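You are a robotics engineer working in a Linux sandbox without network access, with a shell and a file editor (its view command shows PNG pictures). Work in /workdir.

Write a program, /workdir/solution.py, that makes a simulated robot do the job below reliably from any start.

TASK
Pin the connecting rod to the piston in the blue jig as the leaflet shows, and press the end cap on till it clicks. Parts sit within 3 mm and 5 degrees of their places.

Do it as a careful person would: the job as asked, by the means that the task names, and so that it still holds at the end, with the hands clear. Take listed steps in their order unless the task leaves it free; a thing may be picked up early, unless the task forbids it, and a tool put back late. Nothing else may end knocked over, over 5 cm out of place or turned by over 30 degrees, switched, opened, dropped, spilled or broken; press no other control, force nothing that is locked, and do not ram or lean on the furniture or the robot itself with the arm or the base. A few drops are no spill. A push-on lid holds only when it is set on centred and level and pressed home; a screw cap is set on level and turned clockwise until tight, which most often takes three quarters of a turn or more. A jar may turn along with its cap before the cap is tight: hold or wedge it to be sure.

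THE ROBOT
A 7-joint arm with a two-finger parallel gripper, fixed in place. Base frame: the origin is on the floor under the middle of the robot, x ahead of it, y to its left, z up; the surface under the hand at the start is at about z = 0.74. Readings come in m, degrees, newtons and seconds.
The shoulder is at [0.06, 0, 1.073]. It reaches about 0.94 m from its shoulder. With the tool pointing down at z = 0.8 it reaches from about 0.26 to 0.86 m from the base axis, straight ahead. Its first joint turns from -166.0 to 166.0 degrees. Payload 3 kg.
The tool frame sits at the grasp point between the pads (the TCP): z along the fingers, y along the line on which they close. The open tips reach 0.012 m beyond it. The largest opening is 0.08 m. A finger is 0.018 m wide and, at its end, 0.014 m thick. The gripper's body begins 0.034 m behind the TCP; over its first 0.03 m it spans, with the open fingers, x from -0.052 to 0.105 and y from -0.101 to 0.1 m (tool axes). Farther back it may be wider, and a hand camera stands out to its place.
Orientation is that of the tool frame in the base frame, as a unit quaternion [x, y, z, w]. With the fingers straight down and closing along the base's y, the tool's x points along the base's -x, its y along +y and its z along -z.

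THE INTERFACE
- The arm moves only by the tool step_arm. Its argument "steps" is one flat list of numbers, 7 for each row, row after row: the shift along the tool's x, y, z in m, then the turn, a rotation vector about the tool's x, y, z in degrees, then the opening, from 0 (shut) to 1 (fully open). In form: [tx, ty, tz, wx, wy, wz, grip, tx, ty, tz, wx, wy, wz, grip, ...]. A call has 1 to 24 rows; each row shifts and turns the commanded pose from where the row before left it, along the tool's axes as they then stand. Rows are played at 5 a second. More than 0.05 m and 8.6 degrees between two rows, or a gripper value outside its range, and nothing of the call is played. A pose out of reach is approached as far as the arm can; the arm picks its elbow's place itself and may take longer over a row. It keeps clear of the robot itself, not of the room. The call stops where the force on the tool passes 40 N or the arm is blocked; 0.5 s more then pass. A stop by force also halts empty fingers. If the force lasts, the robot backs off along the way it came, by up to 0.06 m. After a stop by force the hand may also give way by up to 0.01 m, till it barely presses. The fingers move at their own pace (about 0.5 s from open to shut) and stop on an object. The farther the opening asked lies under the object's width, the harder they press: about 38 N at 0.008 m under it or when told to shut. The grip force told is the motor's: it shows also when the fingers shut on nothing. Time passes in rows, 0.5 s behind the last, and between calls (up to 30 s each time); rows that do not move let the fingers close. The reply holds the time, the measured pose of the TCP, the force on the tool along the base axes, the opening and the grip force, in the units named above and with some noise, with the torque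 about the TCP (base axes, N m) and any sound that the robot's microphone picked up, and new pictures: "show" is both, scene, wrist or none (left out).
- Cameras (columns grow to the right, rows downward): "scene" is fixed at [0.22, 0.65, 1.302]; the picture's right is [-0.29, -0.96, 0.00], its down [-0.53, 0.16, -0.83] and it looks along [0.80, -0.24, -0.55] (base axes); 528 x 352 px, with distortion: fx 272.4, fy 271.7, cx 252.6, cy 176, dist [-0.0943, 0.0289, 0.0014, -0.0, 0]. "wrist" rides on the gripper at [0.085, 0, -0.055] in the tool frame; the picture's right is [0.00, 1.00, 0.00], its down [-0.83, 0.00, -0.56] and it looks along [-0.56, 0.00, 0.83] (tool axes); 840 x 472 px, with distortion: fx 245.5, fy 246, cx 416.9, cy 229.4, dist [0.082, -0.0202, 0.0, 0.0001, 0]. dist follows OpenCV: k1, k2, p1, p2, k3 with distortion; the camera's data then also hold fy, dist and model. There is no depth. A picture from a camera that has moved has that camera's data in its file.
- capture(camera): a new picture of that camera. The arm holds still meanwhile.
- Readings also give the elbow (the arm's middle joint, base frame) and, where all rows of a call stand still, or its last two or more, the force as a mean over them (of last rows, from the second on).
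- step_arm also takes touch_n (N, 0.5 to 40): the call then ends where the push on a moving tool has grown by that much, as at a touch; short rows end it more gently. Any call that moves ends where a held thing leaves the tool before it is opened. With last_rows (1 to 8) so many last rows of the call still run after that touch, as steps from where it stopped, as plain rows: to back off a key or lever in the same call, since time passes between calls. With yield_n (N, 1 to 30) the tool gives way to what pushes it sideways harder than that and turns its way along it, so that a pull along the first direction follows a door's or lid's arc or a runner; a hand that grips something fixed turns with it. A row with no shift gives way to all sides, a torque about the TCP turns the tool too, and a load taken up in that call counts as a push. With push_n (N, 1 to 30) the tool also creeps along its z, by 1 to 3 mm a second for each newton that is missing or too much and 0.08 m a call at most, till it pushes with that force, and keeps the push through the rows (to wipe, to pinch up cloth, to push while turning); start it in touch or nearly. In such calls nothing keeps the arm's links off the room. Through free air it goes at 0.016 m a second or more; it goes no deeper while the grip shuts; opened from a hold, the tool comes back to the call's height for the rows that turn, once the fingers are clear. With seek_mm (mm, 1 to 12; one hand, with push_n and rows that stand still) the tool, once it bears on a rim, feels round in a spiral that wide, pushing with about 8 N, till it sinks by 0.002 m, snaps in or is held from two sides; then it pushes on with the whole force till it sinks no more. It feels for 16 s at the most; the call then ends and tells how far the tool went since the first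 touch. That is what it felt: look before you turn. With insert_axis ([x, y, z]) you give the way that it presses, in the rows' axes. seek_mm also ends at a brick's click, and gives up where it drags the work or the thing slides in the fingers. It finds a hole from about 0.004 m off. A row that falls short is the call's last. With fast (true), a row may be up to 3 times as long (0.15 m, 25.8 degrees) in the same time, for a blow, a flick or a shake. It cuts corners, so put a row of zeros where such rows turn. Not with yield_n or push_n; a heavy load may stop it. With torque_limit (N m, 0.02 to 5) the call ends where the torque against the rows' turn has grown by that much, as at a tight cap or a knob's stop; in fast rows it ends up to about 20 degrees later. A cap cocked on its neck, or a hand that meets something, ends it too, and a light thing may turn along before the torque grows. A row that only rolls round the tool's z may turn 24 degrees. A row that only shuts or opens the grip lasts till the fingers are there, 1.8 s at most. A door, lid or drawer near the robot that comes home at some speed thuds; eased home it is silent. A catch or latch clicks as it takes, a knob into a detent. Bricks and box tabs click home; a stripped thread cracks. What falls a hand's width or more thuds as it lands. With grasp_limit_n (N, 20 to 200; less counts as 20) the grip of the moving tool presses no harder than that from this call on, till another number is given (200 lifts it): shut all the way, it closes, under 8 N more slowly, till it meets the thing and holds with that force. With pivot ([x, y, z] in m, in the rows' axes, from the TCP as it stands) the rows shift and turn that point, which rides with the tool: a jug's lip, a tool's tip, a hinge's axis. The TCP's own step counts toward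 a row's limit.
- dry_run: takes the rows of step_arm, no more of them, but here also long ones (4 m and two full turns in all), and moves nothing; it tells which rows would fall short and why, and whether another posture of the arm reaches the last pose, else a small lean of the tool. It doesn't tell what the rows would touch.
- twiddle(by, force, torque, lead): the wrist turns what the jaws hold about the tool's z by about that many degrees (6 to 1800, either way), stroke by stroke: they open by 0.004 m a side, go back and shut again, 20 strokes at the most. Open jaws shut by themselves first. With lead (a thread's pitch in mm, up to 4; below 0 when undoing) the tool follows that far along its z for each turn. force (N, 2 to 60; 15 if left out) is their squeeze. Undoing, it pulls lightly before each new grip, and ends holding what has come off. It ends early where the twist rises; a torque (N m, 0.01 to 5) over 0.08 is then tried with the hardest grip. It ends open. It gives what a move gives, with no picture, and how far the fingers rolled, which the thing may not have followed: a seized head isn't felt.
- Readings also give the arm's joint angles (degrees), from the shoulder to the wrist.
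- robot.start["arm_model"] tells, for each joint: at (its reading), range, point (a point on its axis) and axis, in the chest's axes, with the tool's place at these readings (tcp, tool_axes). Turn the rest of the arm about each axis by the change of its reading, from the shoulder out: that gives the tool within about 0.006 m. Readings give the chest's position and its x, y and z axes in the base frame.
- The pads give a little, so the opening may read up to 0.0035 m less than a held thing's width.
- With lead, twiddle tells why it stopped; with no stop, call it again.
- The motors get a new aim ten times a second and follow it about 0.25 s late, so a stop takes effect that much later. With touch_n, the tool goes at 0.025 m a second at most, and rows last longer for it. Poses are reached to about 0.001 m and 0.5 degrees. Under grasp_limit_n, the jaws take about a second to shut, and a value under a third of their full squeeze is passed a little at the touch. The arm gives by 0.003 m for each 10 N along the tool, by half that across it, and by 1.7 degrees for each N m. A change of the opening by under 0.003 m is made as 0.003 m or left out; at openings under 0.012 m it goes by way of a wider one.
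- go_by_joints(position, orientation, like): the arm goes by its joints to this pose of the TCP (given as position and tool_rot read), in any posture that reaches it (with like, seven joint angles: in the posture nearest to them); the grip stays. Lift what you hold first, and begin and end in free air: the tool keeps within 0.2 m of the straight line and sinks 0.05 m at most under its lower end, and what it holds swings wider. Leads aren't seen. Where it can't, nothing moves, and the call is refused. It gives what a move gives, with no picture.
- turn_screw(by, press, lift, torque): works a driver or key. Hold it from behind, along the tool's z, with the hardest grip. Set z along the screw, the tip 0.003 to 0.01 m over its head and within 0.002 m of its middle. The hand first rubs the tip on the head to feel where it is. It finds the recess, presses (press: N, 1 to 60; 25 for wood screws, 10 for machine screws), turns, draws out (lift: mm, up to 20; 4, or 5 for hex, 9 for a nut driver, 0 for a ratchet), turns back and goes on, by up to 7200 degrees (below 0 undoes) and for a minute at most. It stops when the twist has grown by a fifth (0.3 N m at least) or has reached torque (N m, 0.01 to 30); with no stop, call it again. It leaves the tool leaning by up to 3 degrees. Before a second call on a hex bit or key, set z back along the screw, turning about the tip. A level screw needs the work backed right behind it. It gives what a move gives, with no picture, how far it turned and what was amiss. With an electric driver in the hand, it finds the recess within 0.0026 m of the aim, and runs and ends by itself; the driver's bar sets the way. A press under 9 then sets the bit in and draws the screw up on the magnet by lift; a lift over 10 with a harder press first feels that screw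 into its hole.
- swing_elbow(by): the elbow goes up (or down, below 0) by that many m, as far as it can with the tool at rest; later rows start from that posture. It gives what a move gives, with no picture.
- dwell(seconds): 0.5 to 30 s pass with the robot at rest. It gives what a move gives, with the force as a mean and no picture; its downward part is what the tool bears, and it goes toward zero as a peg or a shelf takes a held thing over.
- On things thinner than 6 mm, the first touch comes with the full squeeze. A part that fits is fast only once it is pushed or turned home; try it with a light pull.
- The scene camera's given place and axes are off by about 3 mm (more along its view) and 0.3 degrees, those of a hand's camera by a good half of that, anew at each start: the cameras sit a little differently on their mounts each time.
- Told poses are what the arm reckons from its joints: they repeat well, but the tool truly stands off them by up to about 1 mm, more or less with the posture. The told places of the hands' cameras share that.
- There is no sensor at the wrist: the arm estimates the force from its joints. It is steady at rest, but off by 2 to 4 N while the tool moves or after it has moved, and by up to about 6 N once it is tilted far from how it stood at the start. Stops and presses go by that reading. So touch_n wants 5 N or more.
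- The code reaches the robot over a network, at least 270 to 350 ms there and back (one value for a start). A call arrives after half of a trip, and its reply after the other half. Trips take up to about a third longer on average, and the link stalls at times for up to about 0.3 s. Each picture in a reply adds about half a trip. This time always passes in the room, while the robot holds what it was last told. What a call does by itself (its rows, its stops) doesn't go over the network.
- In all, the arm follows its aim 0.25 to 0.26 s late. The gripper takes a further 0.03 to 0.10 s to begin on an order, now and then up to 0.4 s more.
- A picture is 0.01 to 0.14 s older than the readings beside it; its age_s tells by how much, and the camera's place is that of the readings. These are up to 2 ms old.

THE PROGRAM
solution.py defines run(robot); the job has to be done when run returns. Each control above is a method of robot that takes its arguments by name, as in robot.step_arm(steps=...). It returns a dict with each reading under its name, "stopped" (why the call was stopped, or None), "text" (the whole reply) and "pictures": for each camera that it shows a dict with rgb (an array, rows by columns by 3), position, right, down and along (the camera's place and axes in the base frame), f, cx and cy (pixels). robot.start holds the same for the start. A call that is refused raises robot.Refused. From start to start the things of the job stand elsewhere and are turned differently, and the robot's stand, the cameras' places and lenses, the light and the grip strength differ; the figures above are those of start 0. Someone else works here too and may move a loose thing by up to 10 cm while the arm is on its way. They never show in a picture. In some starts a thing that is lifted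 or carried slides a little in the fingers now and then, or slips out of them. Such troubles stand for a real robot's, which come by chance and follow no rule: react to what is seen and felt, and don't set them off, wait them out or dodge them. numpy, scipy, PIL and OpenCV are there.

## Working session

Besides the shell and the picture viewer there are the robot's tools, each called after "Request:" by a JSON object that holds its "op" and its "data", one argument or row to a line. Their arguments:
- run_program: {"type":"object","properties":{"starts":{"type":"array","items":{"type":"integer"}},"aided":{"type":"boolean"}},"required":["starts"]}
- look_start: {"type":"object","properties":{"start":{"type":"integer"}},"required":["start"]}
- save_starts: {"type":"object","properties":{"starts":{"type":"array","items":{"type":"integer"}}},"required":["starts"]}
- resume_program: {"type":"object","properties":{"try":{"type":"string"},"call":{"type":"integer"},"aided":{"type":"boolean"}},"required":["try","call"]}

Start 0 reads:
time_s: 0.0
position: [0.434, 0.217, 1.0602]
tool_rot: [0.001, 1.0, 0.001, 0.001]
ft_force: [0.0, 0.0, 0.0]
torque: [0.0, 0.0, 0.0]
grip_width: 0.08
grasp_force: 0.1
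joint angles: [28.5, -19.2, 1.6, 140.9, 0.6, 58.2, 29.7]
elbow: [0.036, -0.01, 1.3989]
chest position: [-0.0001, 0.0001, 1.073]
chest axes: [[1.0, -0.0002, 0.0], [0.0002, 1.0, 0.0], [0.0, 0.0, 1.0]]
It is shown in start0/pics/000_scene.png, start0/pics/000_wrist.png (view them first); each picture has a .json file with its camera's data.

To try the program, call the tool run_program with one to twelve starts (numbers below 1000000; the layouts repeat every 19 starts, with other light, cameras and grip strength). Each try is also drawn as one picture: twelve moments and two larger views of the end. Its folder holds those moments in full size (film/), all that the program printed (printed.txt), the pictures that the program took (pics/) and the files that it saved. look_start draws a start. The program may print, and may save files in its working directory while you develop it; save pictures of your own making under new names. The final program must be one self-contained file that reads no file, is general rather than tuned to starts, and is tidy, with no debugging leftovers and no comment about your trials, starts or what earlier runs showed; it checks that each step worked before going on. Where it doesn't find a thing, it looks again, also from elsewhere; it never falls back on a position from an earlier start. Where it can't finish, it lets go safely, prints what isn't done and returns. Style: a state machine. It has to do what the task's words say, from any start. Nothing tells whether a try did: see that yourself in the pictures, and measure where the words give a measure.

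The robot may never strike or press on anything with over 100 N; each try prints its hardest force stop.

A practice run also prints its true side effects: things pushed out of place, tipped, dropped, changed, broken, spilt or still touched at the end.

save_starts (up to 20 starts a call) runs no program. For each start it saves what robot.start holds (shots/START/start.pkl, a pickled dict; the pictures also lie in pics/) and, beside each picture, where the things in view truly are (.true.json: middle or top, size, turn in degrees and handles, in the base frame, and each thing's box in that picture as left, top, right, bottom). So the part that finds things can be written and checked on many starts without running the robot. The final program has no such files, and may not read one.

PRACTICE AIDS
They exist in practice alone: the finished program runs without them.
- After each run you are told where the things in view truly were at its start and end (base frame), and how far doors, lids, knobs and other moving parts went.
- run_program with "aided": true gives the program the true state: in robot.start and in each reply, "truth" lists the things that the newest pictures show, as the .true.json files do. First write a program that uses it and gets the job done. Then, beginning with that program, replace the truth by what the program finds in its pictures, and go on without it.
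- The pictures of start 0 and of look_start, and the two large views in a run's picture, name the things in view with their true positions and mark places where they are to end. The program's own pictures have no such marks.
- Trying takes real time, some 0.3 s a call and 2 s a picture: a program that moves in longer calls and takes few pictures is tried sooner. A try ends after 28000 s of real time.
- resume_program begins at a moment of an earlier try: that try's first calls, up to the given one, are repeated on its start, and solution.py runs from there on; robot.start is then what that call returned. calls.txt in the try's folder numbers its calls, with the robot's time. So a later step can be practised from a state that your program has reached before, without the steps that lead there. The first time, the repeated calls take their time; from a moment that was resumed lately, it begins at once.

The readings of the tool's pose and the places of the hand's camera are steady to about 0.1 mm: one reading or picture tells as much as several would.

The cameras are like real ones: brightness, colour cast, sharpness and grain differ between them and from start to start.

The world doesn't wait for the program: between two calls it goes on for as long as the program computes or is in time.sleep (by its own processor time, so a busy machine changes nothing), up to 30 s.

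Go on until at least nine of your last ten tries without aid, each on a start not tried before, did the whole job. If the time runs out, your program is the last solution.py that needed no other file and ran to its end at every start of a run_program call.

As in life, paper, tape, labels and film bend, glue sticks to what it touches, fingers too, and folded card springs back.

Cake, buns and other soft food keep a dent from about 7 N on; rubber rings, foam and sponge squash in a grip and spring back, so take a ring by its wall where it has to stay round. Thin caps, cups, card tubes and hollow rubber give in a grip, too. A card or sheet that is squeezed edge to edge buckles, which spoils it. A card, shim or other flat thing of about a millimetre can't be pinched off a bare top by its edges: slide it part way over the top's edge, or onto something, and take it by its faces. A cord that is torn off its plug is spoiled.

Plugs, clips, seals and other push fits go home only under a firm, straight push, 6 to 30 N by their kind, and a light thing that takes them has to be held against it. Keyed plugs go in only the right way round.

```bash
cd /workdir; ls -laR . | head -50; cat start0/pics/*.json; nproc; python3 -c "import cv2, scipy, numpy; print(cv2.__version__, scipy.__version__, numpy.__version__)"
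```

```text
.:
total 16
drwxr-xr-x  4 agent agent 4096 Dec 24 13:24 .
drwxr-xr-x 22 root  root  4096 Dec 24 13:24 ..
drwxr-xr-x  2 agent agent 4096 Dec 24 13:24 pics
drwxr-xr-x  3 agent agent 4096 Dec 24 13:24 start0

./pics:
total 8
drwxr-xr-x 2 agent agent 4096 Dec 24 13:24 .
drwxr-xr-x 4 agent agent 4096 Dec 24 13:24 ..

./start0:
total 12
drwxr-xr-x 3 agent agent 4096 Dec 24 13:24 .
drwxr-xr-x 4 agent agent 4096 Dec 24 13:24 ..
drwxr-xr-x 2 agent agent 4096 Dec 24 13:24 pics

./start0/pics:
total 764
drwxr-xr-x 2 agent agent   4096 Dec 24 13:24 .
drwxr-xr-x 3 agent agent   4096 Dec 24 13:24 ..
-rw-r--r-- 1 agent agent    269 Jan  1  1970 000_scene.json
-rw-r--r-- 1 agent agent 296153 Jan  1  1970 000_scene.png
-rw-r--r-- 1 agent agent    269 Jan  1  1970 000_wrist.json
-rw-r--r-- 1 agent agent 463559 Jan  1  1970 000_wrist.png
{"position": [0.22, 0.65, 1.302], "right": [-0.2902, -0.957, 0.0], "down": [-0.5305, 0.1609, -0.8323], "along": [0.7965, -0.2415, -0.5544], "f": 272.4, "cx": 252.6, "cy": 176.0, "fy": 271.7, "dist": [-0.0943, 0.0289, 0.0014, -0.0, 0], "model": "radial", "age_s": 0.042}{"position": [0.3496, 0.2175, 1.115], "right": [0.0022, 1.0, 0.0008], "down": [0.8262, -0.0022, 0.5632], "along": [0.5633, -0.0007, -0.8262], "f": 245.5, "cx": 416.9, "cy": 229.4, "fy": 246.0, "dist": [0.082, -0.0202, 0.0, 0.0001, 0], "model": "radial", "age_s": 0.026}2
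4.12.0 1.16.1 2.3.5
```

View /workdir/start0/pics/000_scene.png

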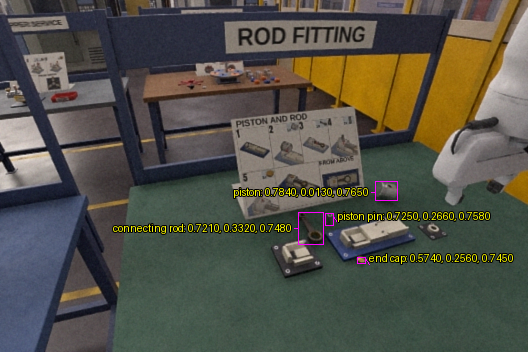

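View /workdir/start0/pics/000_wrist.png

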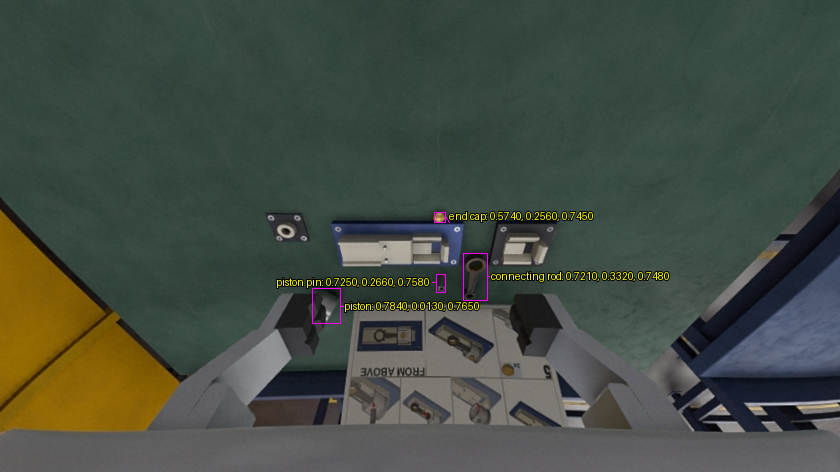

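Request:
{"op": "save_starts", "data": {
  "starts": [0,1,2,3,4,5,6,7,8,9,10,11,12,13,14,15,16,17,18]
}}

```text
shots/0: start.pkl, pics/000_scene.true.json, pics/000_wrist.true.json
shots/1: start.pkl, pics/000_scene.true.json, pics/000_wrist.true.json
shots/2: start.pkl, pics/000_scene.true.json, pics/000_wrist.true.json
shots/3: start.pkl, pics/000_scene.true.json, pics/000_wrist.true.json
shots/4: start.pkl, pics/000_scene.true.json, pics/000_wrist.true.json
shots/5: start.pkl, pics/000_scene.true.json, pics/000_wrist.true.json
shots/6: start.pkl, pics/000_scene.true.json, pics/000_wrist.true.json
shots/7: start.pkl, pics/000_scene.true.json, pics/000_wrist.true.json
shots/8: start.pkl, pics/000_scene.true.json, pics/000_wrist.true.json
shots/9: start.pkl, pics/000_scene.true.json, pics/000_wrist.true.json
shots/10: start.pkl, pics/000_scene.true.json, pics/000_wrist.true.json
shots/11: start.pkl, pics/000_scene.true.json, pics/000_wrist.true.json
shots/12: start.pkl, pics/000_scene.true.json, pics/000_wrist.true.json
shots/13: start.pkl, pics/000_scene.true.json, pics/000_wrist.true.json
shots/14: start.pkl, pics/000_scene.true.json, pics/000_wrist.true.json
shots/15: start.pkl, pics/000_scene.true.json, pics/000_wrist.true.json
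shots/16: start.pkl, pics/000_scene.true.json, pics/000_wrist.true.json
shots/17: start.pkl, pics/000_scene.true.json, pics/000_wrist.true.json
shots/18: start.pkl, pics/000_scene.true.json, pics/000_wrist.true.json
```

```bash
cd /workdir; ls -R shots/0; cat shots/0/pics/*.true.json; python3 -c "
import pickle
s=pickle.load(open('shots/0/start.pkl','rb'))
for k,v in s.items():
    if k=='pictures':
        for c,p in v.items():
            print(c,{a:(b if a!='rgb' else b.shape) for a,b in p.items()})
    else: print(k,v)
"
```

```text
shots/0:
pics
start.pkl

shots/0/pics:
000_scene.json
000_scene.png
000_scene.true.json
000_wrist.json
000_wrist.png
000_wrist.true.json
{"time_s": 0.0, "things": [{"name": "piston", "centre": [0.784, 0.013, 0.765], "size": [0.052, 0.054, 0.054], "yaw": -116.0, "tilt": 170, "foot_top_z": [0.734, 0.796], "box": [375, 181, 397, 200]}, {"name": "connecting rod", "centre": [0.721, 0.332, 0.748], "size": [0.12, 0.04, 0.016], "yaw": 179.0, "tilt": 0, "foot_top_z": [0.74, 0.756], "box": [298, 212, 323, 244]}, {"name": "piston pin", "centre": [0.725, 0.266, 0.758], "size": [0.014, 0.014, 0.036], "yaw": -45.0, "tilt": 0, "foot_top_z": [0.74, 0.775], "box": [325, 213, 333, 225]}, {"name": "end cap", "centre": [0.574, 0.256, 0.745], "size": [0.019, 0.019, 0.01], "yaw": 92.0, "tilt": 0, "foot_top_z": [0.74, 0.75], "box": [357, 257, 365, 263]}]}{"time_s": 0.0, "things": [{"name": "piston", "centre": [0.784, 0.013, 0.765], "size": [0.052, 0.054, 0.054], "yaw": -116.0, "tilt": 170, "foot_top_z": [0.734, 0.796], "box": [312, 288, 340, 323]}, {"name": "connecting rod", "centre": [0.721, 0.332, 0.748], "size": [0.12, 0.04, 0.016], "yaw": 179.0, "tilt": 0, "foot_top_z": [0.74, 0.756], "box": [463, 253, 487, 300]}, {"name": "piston pin", "centre": [0.725,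 0.266, 0.758], "size": [0.014, 0.014, 0.036], "yaw": -45.0, "tilt": 0, "foot_top_z": [0.74, 0.775], "box": [436, 274, 445, 292]}, {"name": "end cap", "centre": [0.574, 0.256, 0.745], "size": [0.019, 0.019, 0.01], "yaw": 92.0, "tilt": 0, "foot_top_z": [0.74, 0.75], "box": [434, 212, 445, 222]}]}stopped None
text time_s: 0.0
position: [0.434, 0.217, 1.0602]
tool_rot: [0.001, 1.0, 0.001, 0.001]
ft_force: [0.0, 0.0, 0.0]
torque: [0.0, 0.0, 0.0]
grip_width: 0.08
grasp_force: 0.1
joint angles: [28.5, -19.2, 1.6, 140.9, 0.6, 58.2, 29.7]
elbow: [0.036, -0.01, 1.3989]
chest position: [-0.0001, 0.0001, 1.073]
chest axes: [[1.0, -0.0002, 0.0], [0.0002, 1.0, 0.0], [0.0, 0.0, 1.0]]
time_s 0.0
position [0.434, 0.217, 1.0602]
tool_rot [0.001, 1.0, 0.001, 0.001]
ft_force [0.0, 0.0, 0.0]
torque [0.0, 0.0, 0.0]
grip_width 0.08
grasp_force 0.1
joint angles [28.5, -19.2, 1.6, 140.9, 0.6, 58.2, 29.7]
elbow [0.036, -0.01, 1.3989]
chest position [-0.0001, 0.0001, 1.073]
chest axes [[1.0, -0.0002, 0.0], [0.0002, 1.0, 0.0], [0.0, 0.0, 1.0]]
scene {'position': array([0.22 , 0.65 , 1.302]), 'right': array([-0.2902, -0.957 ,  0.    ]), 'down': array([-0.5305,  0.1609, -0.8323]), 'along': array([ 0.7965, -0.2415, -0.5544]), 'f': 272.4, 'cx': 252.6, 'cy': 176.0, 'fy': 271.7, 'dist': array([-0.0943,  0.0289,  0.0014, -0.    ,  0.    ]), 'model': 'radial', 'age_s': 0.042, 'rgb': (352, 528, 3)}
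wrist {'position': array([0.3496, 0.2175, 1.115 ]), 'right': array([2.2e-03, 1.0e+00, 8.0e-04]), 'down': array([ 0.8262, -0.0022,  0.5632]), 'along': array([ 5.633e-01, -7.000e-04, -8.262e-01]), 'f': 245.5, 'cx': 416.9, 'cy': 229.4, 'fy': 246.0, 'dist': array([ 0.082 , -0.0202,  0.    ,  0.0001,  0.    ]), 'model': 'radial', 'age_s': 0.026, 'rgb': (472, 840, 3)}
arm_model {'at': [28.46, -19.22, 1.61, 140.87, 0.63, 58.24, 29.73], 'range': [[-164.0, 164.0], [-99.0, 99.0], [-164.0, 164.0], [6.0, 174.0], [-164.0, 164.0], [-33.0, 179.0], [-209.0, 119.0]], 'point': [[0.06, 0.0, 0.0], [0.06, 0.0, 0.0], [-0.0315, -0.0496, 0.2984], [0.0359, -0.0104, 0.3255], [0.3571, 0.1735, 0.1942], [0.3571, 0.1735, 0.1942], [0.4337, 0.2172, 0.0874]], 'axis': [[0.0, 0.0, 1.0], [-0.4766, 0.8791, 0.0], [-0.2894, -0.1569, 0.9442], [-0.4998, 0.8661, -0.0093], [0.7397, 0.4212, -0.5248], [-0.4948, 0.869, 0.0], [0.0016, 0.001, -1.0]], 'slides': [False, False, False, False, False, False, False], 'tcp': [0.4339, 0.2173, -0.0126], 'tool_axes': [[-1.0, 0.0012, -0.0016], [0.0012, 1.0, 0.001], [0.0016, 0.001, -1.0]]}
```

```bash
cd /workdir; python3 -c "
import pickle,cv2,numpy as np
ims=[];ws=[]
for i in range(19):
    s=pickle.load(open(f'shots/{i}/start.pkl','rb'))
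    a=s['pictures']['scene']['rgb'][:,:,::-1].copy(); w=s['pictures']['wrist']['rgb'][:,:,::-1].copy()
    print(i,a.shape,w.shape,s['position'],s['tool_rot'],s['pictures']['scene']['position'],s['pictures']['scene']['f'],s['pictures']['wrist']['f'],s['chest position'] if 'chest position' in s else '')
    a=cv2.resize(a,(528,352)); w=cv2.resize(w,(630,354))
    cv2.putText(a,str(i),(5,25),0,1,(0,0,255),2);cv2.putText(w,str(i),(5,25),0,1,(0,0,255),2)
    ims.append(a);ws.append(w)
ims.append(ims[0]*0);ws.append(ws[0]*0)
cv2.imwrite('pics/scenes.png',np.vstack([np.hstack(ims[i*4:i*4+4]) for i in range(5)]))
cv2.imwrite('pics/wrists.png',np.vstack([np.hstack(ws[i*4:i*4+4]) for i in range(5)]))
"
```

```text
0 (352, 528, 3) (472, 840, 3) [0.434, 0.217, 1.0602] [0.001, 1.0, 0.001, 0.001] [0.22  0.65  1.302] 272.4 245.5 [-0.0001, 0.0001, 1.073]
1 (352, 528, 3) (472, 840, 3) [0.0128, 0.4647, 1.0223] [0.0, 1.0, 0.001, 0.0] [0.22  0.65  1.302] 287.6 245.5 [-0.0, 0.0, 1.0732]
2 (352, 528, 3) (472, 840, 3) [0.4404, 0.0438, 1.0811] [0.0, 1.0, 0.0, 0.0] [ 0.22  -0.65   1.462] 283.5 245.5 [-0.0001, 0.0001, 1.073]
3 (352, 528, 3) (472, 840, 3) [0.4611, -0.0671, 1.0543] [0.0, 1.0, 0.0, 0.0] [ 0.22  -0.65   1.462] 307.4 245.5 [0.0001, -0.0, 1.0729]
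4 (352, 528, 3) (472, 840, 3) [0.4328, 0.0949, 0.9916] [0.0, 1.0, 0.0, 0.0] [0.4   0.5   1.302] 236.2 245.5 [0.0001, 0.0001, 1.073]
5 (352, 528, 3) (472, 840, 3) [0.401, 0.169, 1.0806] [0.003, 1.0, 0.004, -0.002] [0.22  0.5   1.302] 265.8 245.5 [0.0002, 0.0, 1.073]
6 (352, 528, 3) (472, 840, 3) [0.3415, 0.3444, 1.0936] [0.0, 1.0, 0.0, 0.0] [0.05  0.65  1.302] 282.5 245.5 [-0.0001, -0.0002, 1.073]
7 (352, 528, 3) (472, 840, 3) [0.3775, 0.3163, 1.0784] [0.0, 1.0, 0.0, 0.0] [ 0.05  -0.65   1.462] 273.4 245.5 [0.0, -0.0002, 1.0731]
8 (352, 528, 3) (472, 840, 3) [0.5349, 0.0522, 1.0553] [0.0, 1.0, 0.0, 0.0] [0.4   0.5   1.302] 228.4 245.5 [-0.0, -0.0001, 1.0731]
9 (352, 528, 3) (472, 840, 3) [0.3144, 0.4632, 1.0943] [0.0, 1.0, 0.0, 0.0] [ 0.4   -0.65   1.462] 199.7 245.5 [-0.0001, -0.0, 1.073]
10 (352, 528, 3) (472, 840, 3) [-0.1109, 0.4523, 1.0524] [0.0, 1.0, 0.0, 0.0] [0.4    0.5    1.3109] 199.7 245.5 [0.0, -0.0001, 1.073]
11 (352, 528, 3) (472, 840, 3) [0.383, 0.4054, 1.0665] [0.0, 1.0, 0.0, 0.0] [ 0.05  -0.65   1.462] 282.4 245.5 [0.0001, -0.0, 1.0728]
12 (352, 528, 3) (472, 840, 3) [0.3898, -0.1067, 1.0349] [0.0, 1.0, 0.0, 0.0] [0.05  0.5   1.302] 248.0 245.5 [-0.0001, -0.0001, 1.0732]
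13 (352, 528, 3) (472, 840, 3) [0.3202, -0.2123, 1.0657] [0.001, 1.0, 0.0, -0.001] [ 0.4   -0.65   1.302] 235.4 245.5 [0.0, 0.0001, 1.0729]
14 (352, 528, 3) (472, 840, 3) [0.4712, 0.1155, 1.0526] [0.0, 1.0, 0.0, 0.0] [0.05  0.5   1.302] 272.9 245.5 [0.0001, 0.0001, 1.073]
15 (352, 528, 3) (472, 840, 3) [0.3323, 0.4509, 1.0493] [0.001, 1.0, -0.001, 0.0] [ 0.05  -0.5    1.462] 240.5 245.5 [-0.0001, 0.0001, 1.0729]
16 (352, 528, 3) (472, 840, 3) [0.4838, 0.1045, 1.0392] [0.0, 1.0, 0.0, 0.0] [ 0.22  -0.65   1.462] 276.8 245.5 [-0.0, -0.0001, 1.0729]
17 (352, 528, 3) (472, 840, 3) [0.4651, -0.2241, 1.0458] [0.0, 1.0, 0.0, 0.0] [ 0.05  -0.5    1.302] 243.5 245.5 [-0.0001, 0.0, 1.073]
18 (352, 528, 3) (472, 840, 3) [0.337, 0.4468, 1.0693] [0.0, 1.0, 0.0, 0.0] [ 0.4   -0.5    1.462] 254.8 245.5 [0.0001, -0.0001, 1.0731]
```

View /workdir/pics/scenes.png

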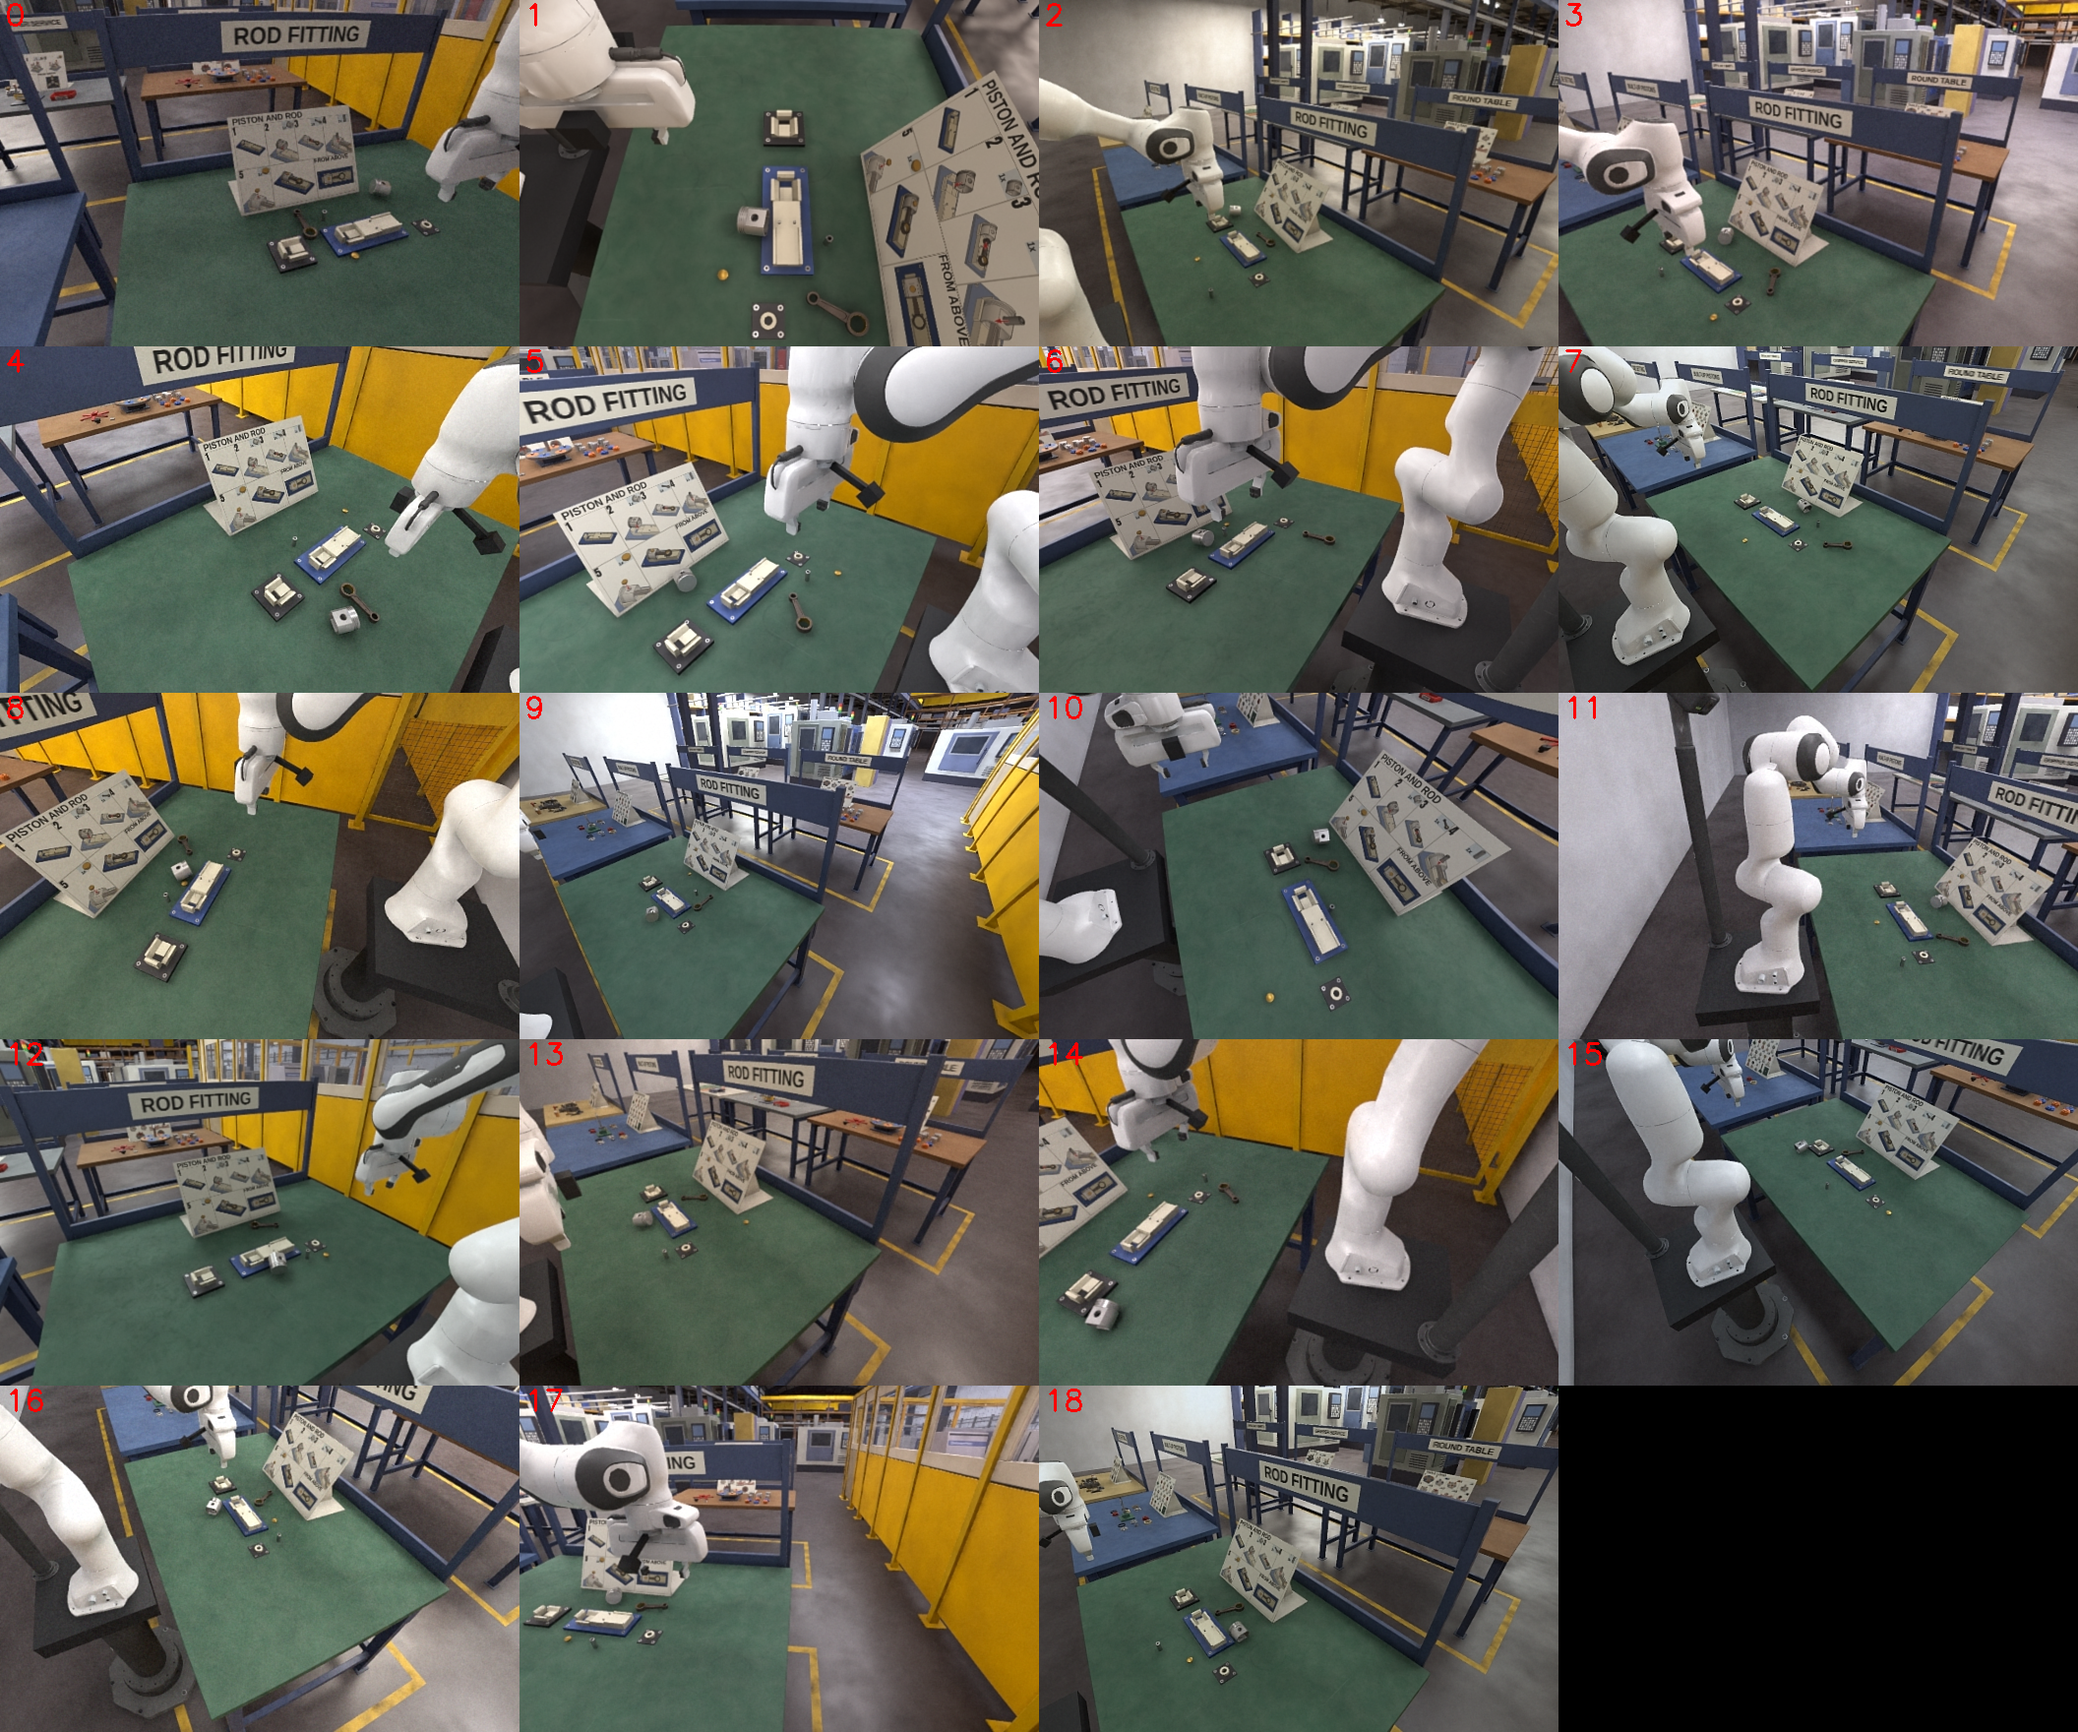

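View /workdir/pics/wrists.png

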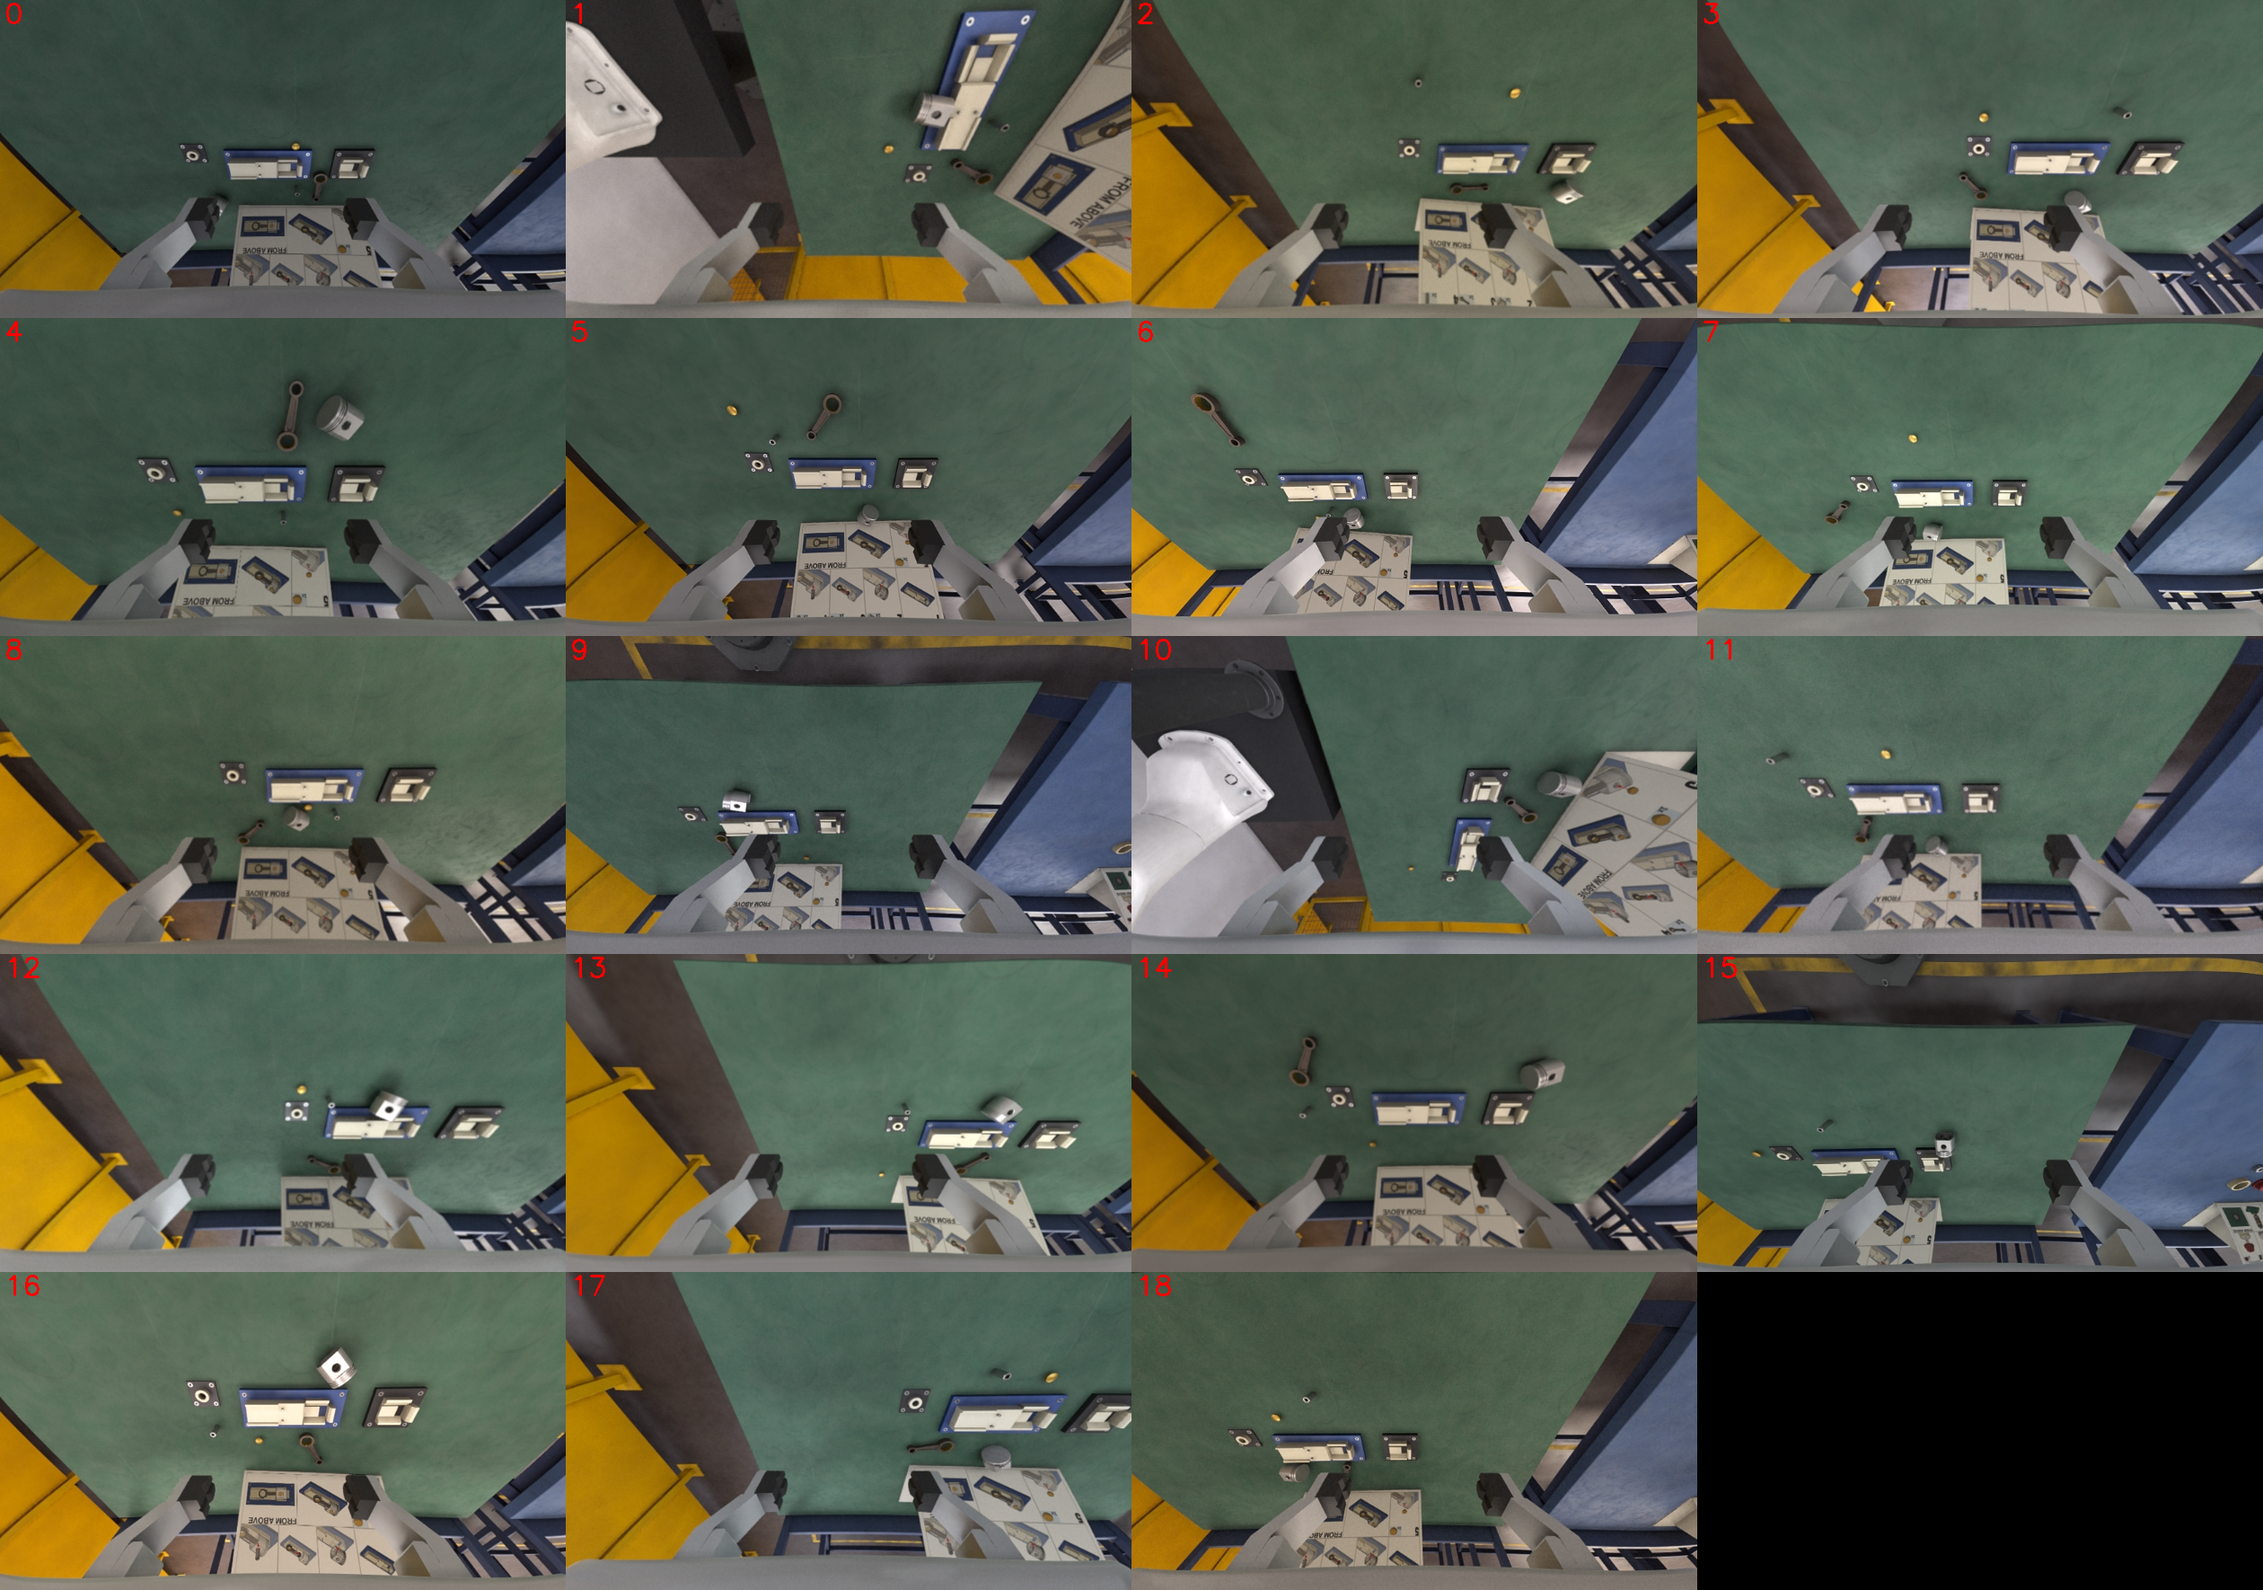

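```bash
cd /workdir; python3 -c "
import json
for i in range(19):
    d={}
    for c in ['scene','wrist']:
        for t in json.load(open(f'shots/{i}/pics/000_{c}.true.json'))['things']:
            d[t['name']]=t
    print(i)
    for n,t in d.items(): print('   ',n,t['centre'],t['size'],t['yaw'],t['tilt'],t['foot_top_z'],{k:v for k,v in t.items() if k not in ('name','centre','size','yaw','tilt','foot_top_z','box')} or '')
"
```

```text
0
    piston [0.784, 0.013, 0.765] [0.052, 0.054, 0.054] -116.0 170 [0.734, 0.796] 
    connecting rod [0.721, 0.332, 0.748] [0.12, 0.04, 0.016] 179.0 0 [0.74, 0.756] 
    piston pin [0.725, 0.266, 0.758] [0.014, 0.014, 0.036] -45.0 0 [0.74, 0.775] 
    end cap [0.574, 0.256, 0.745] [0.019, 0.019, 0.01] 92.0 0 [0.74, 0.75] 
1
    piston [0.036, 0.62, 0.771] [0.052, 0.054, 0.054] 81.0 9 [0.739, 0.802] 
    connecting rod [0.201, 0.773, 0.748] [0.12, 0.04, 0.016] 60.0 0 [0.74, 0.756] 
    piston pin [0.072, 0.766, 0.758] [0.014, 0.014, 0.036] -62.0 0 [0.74, 0.775] 
    end cap [0.136, 0.563, 0.745] [0.019, 0.019, 0.01] -89.0 0 [0.74, 0.75] 
2
    piston [0.739, 0.503, 0.765] [0.052, 0.054, 0.054] -24.0 10 [0.734, 0.796] 
    connecting rod [0.746, 0.226, 0.748] [0.12, 0.04, 0.016] -85.0 0 [0.74, 0.756] 
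    piston pin [0.427, 0.056, 0.758] [0.014, 0.014, 0.036] -147.0 0 [0.74, 0.775] 
    end cap [0.455, 0.269, 0.745] [0.019, 0.019, 0.01] 112.0 0 [0.74, 0.75] 
3
    piston [0.781, 0.231, 0.765] [0.052, 0.054, 0.054] 43.0 10 [0.734, 0.796] 
    connecting rod [0.735, -0.081, 0.748] [0.12, 0.04, 0.016] 35.0 0 [0.74, 0.756] 
    piston pin [0.507, 0.232, 0.758] [0.014, 0.014, 0.036] -16.0 0 [0.74, 0.775] 
    end cap [0.52, -0.054, 0.745] [0.019, 0.019, 0.01] -79.0 0 [0.74, 0.75] 
4
    piston [0.432, 0.192, 0.765] [0.052, 0.054, 0.054] 61.0 10 [0.734, 0.796] 
    connecting rod [0.436, 0.113, 0.748] [0.12, 0.04, 0.016] -8.0 0 [0.74, 0.756] 
    piston pin [0.681, 0.102, 0.758] [0.014, 0.014, 0.036] -16.0 0 [0.74, 0.775] 
    end cap [0.674, -0.165, 0.745] [0.019, 0.019, 0.01] -61.0 0 [0.74, 0.75] 
5
    piston [0.738, 0.239, 0.765] [0.052, 0.054, 0.054] -18.0 10 [0.734, 0.796] 
    connecting rod [0.429, 0.115, 0.748] [0.12, 0.04, 0.016] 142.0 0 [0.74, 0.756] 
    piston pin [0.476, -0.001, 0.758] [0.014, 0.014, 0.036] -50.0 0 [0.74, 0.775] 
    end cap [0.415, -0.08, 0.745] [0.019, 0.019, 0.01] 172.0 0 [0.74, 0.75] 
6
    piston [0.709, 0.147, 0.765] [0.052, 0.054, 0.054] 4.0 10 [0.734, 0.796] 
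    connecting rod [0.388, -0.091, 0.748] [0.12, 0.04, 0.016] -172.0 0 [0.74, 0.756] 
    piston pin [0.679, 0.074, 0.758] [0.014, 0.014, 0.036] -14.0 0 [0.74, 0.775] 
    end cap [0.722, 0.018, 0.745] [0.019, 0.019, 0.01] 133.0 0 [0.74, 0.75] 
7
    piston [0.797, 0.158, 0.765] [0.052, 0.054, 0.054] -96.0 10 [0.734, 0.796] 
    connecting rod [0.71, -0.133, 0.748] [0.12, 0.04, 0.016] -46.0 0 [0.74, 0.756] 
    end cap [0.454, 0.156, 0.745] [0.019, 0.019, 0.01] 171.0 0 [0.74, 0.75] 
8
    piston [0.781, 0.096, 0.765] [0.052, 0.054, 0.054] 49.0 10 [0.734, 0.796] 
    connecting rod [0.854, -0.042, 0.748] [0.12, 0.04, 0.016] -42.0 0 [0.74, 0.756] 
    piston pin [0.768, 0.205, 0.758] [0.014, 0.014, 0.036] -89.0 0 [0.74, 0.775] 
    end cap [0.755, 0.129, 0.745] [0.019, 0.019, 0.01] 155.0 0 [0.74, 0.75] 
9
    piston [0.53, 0.153, 0.765] [0.052, 0.054, 0.054] 68.0 10 [0.734, 0.796] 
    connecting rod [0.741, 0.039, 0.748] [0.12, 0.04, 0.016] -175.0 0 [0.74, 0.756] 
    end cap [0.831, 0.306, 0.745] [0.019, 0.019, 0.01] -117.0 0 [0.74, 0.75] 
10
    piston [0.022, 0.792, 0.767] [0.052, 0.054, 0.054] 75.0 141 [0.729, 0.805] 
    connecting rod [0.114, 0.75, 0.748] [0.12, 0.04, 0.016] 51.0 0 [0.74, 0.756] 
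    piston pin [0.269, 0.695, 0.758] [0.014, 0.014, 0.036] -98.0 0 [0.74, 0.775] 
    end cap [0.407, 0.447, 0.745] [0.019, 0.019, 0.01] -44.0 0 [0.74, 0.75] 
11
    piston [0.772, 0.266, 0.765] [0.052, 0.054, 0.054] 24.0 10 [0.734, 0.796] 
    connecting rod [0.704, 0.047, 0.748] [0.12, 0.04, 0.016] -30.0 0 [0.74, 0.756] 
    piston pin [0.46, -0.038, 0.758] [0.014, 0.014, 0.036] 27.0 0 [0.74, 0.775] 
    end cap [0.452, 0.189, 0.745] [0.019, 0.019, 0.01] -35.0 0 [0.74, 0.75] 
12
    piston [0.514, 0.133, 0.772] [0.052, 0.054, 0.054] -23.0 25 [0.732, 0.812] 
    connecting rod [0.752, 0.031, 0.748] [0.12, 0.04, 0.016] 60.0 0 [0.74, 0.756] 
    piston pin [0.511, 0.009, 0.758] [0.014, 0.014, 0.036] -165.0 0 [0.74, 0.775] 
    end cap [0.485, -0.057, 0.745] [0.019, 0.019, 0.01] -50.0 0 [0.74, 0.75] 
13
    piston [0.484, 0.171, 0.765] [0.052, 0.054, 0.054] 144.0 10 [0.734, 0.796] 
    connecting rod [0.715, 0.204, 0.748] [0.12, 0.04, 0.016] -37.0 0 [0.74, 0.756] 
    piston pin [0.485, -0.057, 0.758] [0.014, 0.014, 0.036] -61.0 0 [0.74, 0.775] 
    end cap [0.787, -0.083, 0.745] [0.019, 0.019, 0.01] 90.0 0 [0.74, 0.75] 
14
    piston [0.531, 0.392, 0.765] [0.052, 0.054, 0.054] 105.0 10 [0.734, 0.796] 
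    connecting rod [0.51, -0.115, 0.748] [0.12, 0.04, 0.016] -32.0 0 [0.74, 0.756] 
    piston pin [0.634, -0.152, 0.758] [0.014, 0.014, 0.036] 179.0 0 [0.74, 0.775] 
    end cap [0.767, -0.006, 0.745] [0.019, 0.019, 0.01] -91.0 0 [0.74, 0.75] 
15
    piston [0.595, 0.357, 0.765] [0.052, 0.054, 0.054] 179.0 10 [0.734, 0.796] 
    connecting rod [0.795, 0.187, 0.748] [0.12, 0.04, 0.016] 155.0 0 [0.74, 0.756] 
    piston pin [0.532, 0.061, 0.758] [0.014, 0.014, 0.036] -158.0 0 [0.74, 0.775] 
    end cap [0.647, -0.191, 0.745] [0.019, 0.019, 0.01] -25.0 0 [0.74, 0.75] 
16
    piston [0.487, 0.211, 0.765] [0.052, 0.054, 0.054] -136.0 10 [0.734, 0.796] 
    connecting rod [0.71, 0.193, 0.748] [0.12, 0.04, 0.016] -151.0 0 [0.74, 0.756] 
    piston pin [0.638, -0.055, 0.758] [0.014, 0.014, 0.036] 59.0 0 [0.74, 0.775] 
    end cap [0.68, 0.048, 0.745] [0.019, 0.019, 0.01] 21.0 0 [0.74, 0.75] 
17
    piston [0.712, 0.178, 0.765] [0.052, 0.054, 0.054] 36.0 10 [0.734, 0.796] 
    connecting rod [0.686, 0.006, 0.748] [0.12, 0.04, 0.016] 100.0 0 [0.74, 0.756] 
    piston pin [0.485, 0.083, 0.758] [0.014, 0.014, 0.036] 137.0 0 [0.74, 0.775] 
    end cap [0.498, 0.195, 0.745] [0.019, 0.019, 0.01] -30.0 0 [0.74, 0.75] 
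18
    piston [0.666, 0.084, 0.765] [0.052, 0.054, 0.054] -87.0 10 [0.734, 0.796] 
    connecting rod [0.705, 0.224, 0.748] [0.12, 0.04, 0.016] -17.0 0 [0.74, 0.756] 
    piston pin [0.417, 0.208, 0.758] [0.014, 0.014, 0.036] -121.0 0 [0.74, 0.775] 
    end cap [0.481, 0.097, 0.745] [0.019, 0.019, 0.01] -60.0 0 [0.74, 0.75] 
```

```bash
mkdir -p /workdir/dev; cd /workdir; cat > dev/base.py <<'EOF'
import numpy as np, cv2, pickle
from scipy.spatial.transform import Rotation as Rot

def down(yaw_deg, pitch=0.0):
    """tool pointing down; camera looks toward base direction yaw; pitch>0 leans the fingers toward that direction"""
    R = np.diag([-1.0, 1.0, -1.0])
    return Rot.from_euler('z', yaw_deg, degrees=True).as_matrix() @ Rot.from_euler('y', -pitch, degrees=True).as_matrix() @ R

class Arm:
    def __init__(s, robot):
        s.r = robot; s.last = robot.start; s.grip = min(1.0, robot.start['grip_width']/0.08)
    @property
    def p(s): return np.array(s.last['position'], float)
    @property
    def R(s): return Rot.from_quat(s.last['tool_rot']).as_matrix()
    def go(s, p, R=None, grip=None, step=0.045, show=None, hold=0, **kw):
        R = s.R if R is None else R
        if grip is not None: s.grip = grip
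        p0, R0 = s.p, s.R
        d = np.array(p) - p0; w = Rot.from_matrix(R0.T @ R).as_rotvec()
        n = int(max(1, np.ceil(np.linalg.norm(d)/step), np.ceil(np.degrees(np.linalg.norm(w))/8)))
        rows = []
        for i in range(n):
            Ri = R0 @ Rot.from_rotvec(w*i/n).as_matrix()
            rows.append(list(Ri.T @ d/n) + list(np.degrees(w)/n) + [s.grip])
        rows += [[0]*6+[s.grip]]*hold
        while rows:
            k = dict(kw)
            if show and len(rows) <= 24: k['show'] = show
            s.last = s.r.step_arm(steps=[float(x) for r in rows[:24] for x in r], **k)
            rows = rows[24:]
            if s.last['stopped']: print('STOP', s.last['stopped']); break
        return s.last
    def cam_at(s, c, R, **kw):
        return s.go(np.array(c) - R @ np.array([0.085, 0, -0.055]), R, **kw)
EOF
cat dev/base.py > solution.py; cat >> solution.py <<'EOF'

def run(robot):
    a = Arm(robot)
    shots=[]
    def snap():
        r = robot.capture(camera='wrist'); shots.append((dict(r['pictures']['wrist']), a.p, a.R)); print(a.last['text'])
    for c,yaw,pit in [((0.70,0.19,1.0),0,30),((0.74,0.28,0.97),0,30),((0.74,0.11,0.97),0,30),((0.72,0.26,0.90),0,25),((0.72,0.10,0.90),0,25)]:
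        a.cam_at(c, down(yaw,pit), hold=2); snap()
    a.go((0.55,0.17,0.98),down(0))
    for c,yaw,pit in [((0.55,0.17,0.90),0,0),((0.57,0.23,0.88),0,0),((0.57,0.10,0.88),0,0),((0.57,0.39,0.88),0,0),((0.57,-0.04,0.88),0,0),((0.63,0.10,0.89),90,0),((0.63,0.30,0.89),-90,0)]:
        a.go(a.p+[0,0,0.03]); a.cam_at(np.array(c)+[0,0,0.03], down(yaw,pit)); a.cam_at(c, down(yaw,pit), hold=2); snap()
    pickle.dump(shots,open('shots.pkl','wb'))
EOF
```

```text
(no output)
```

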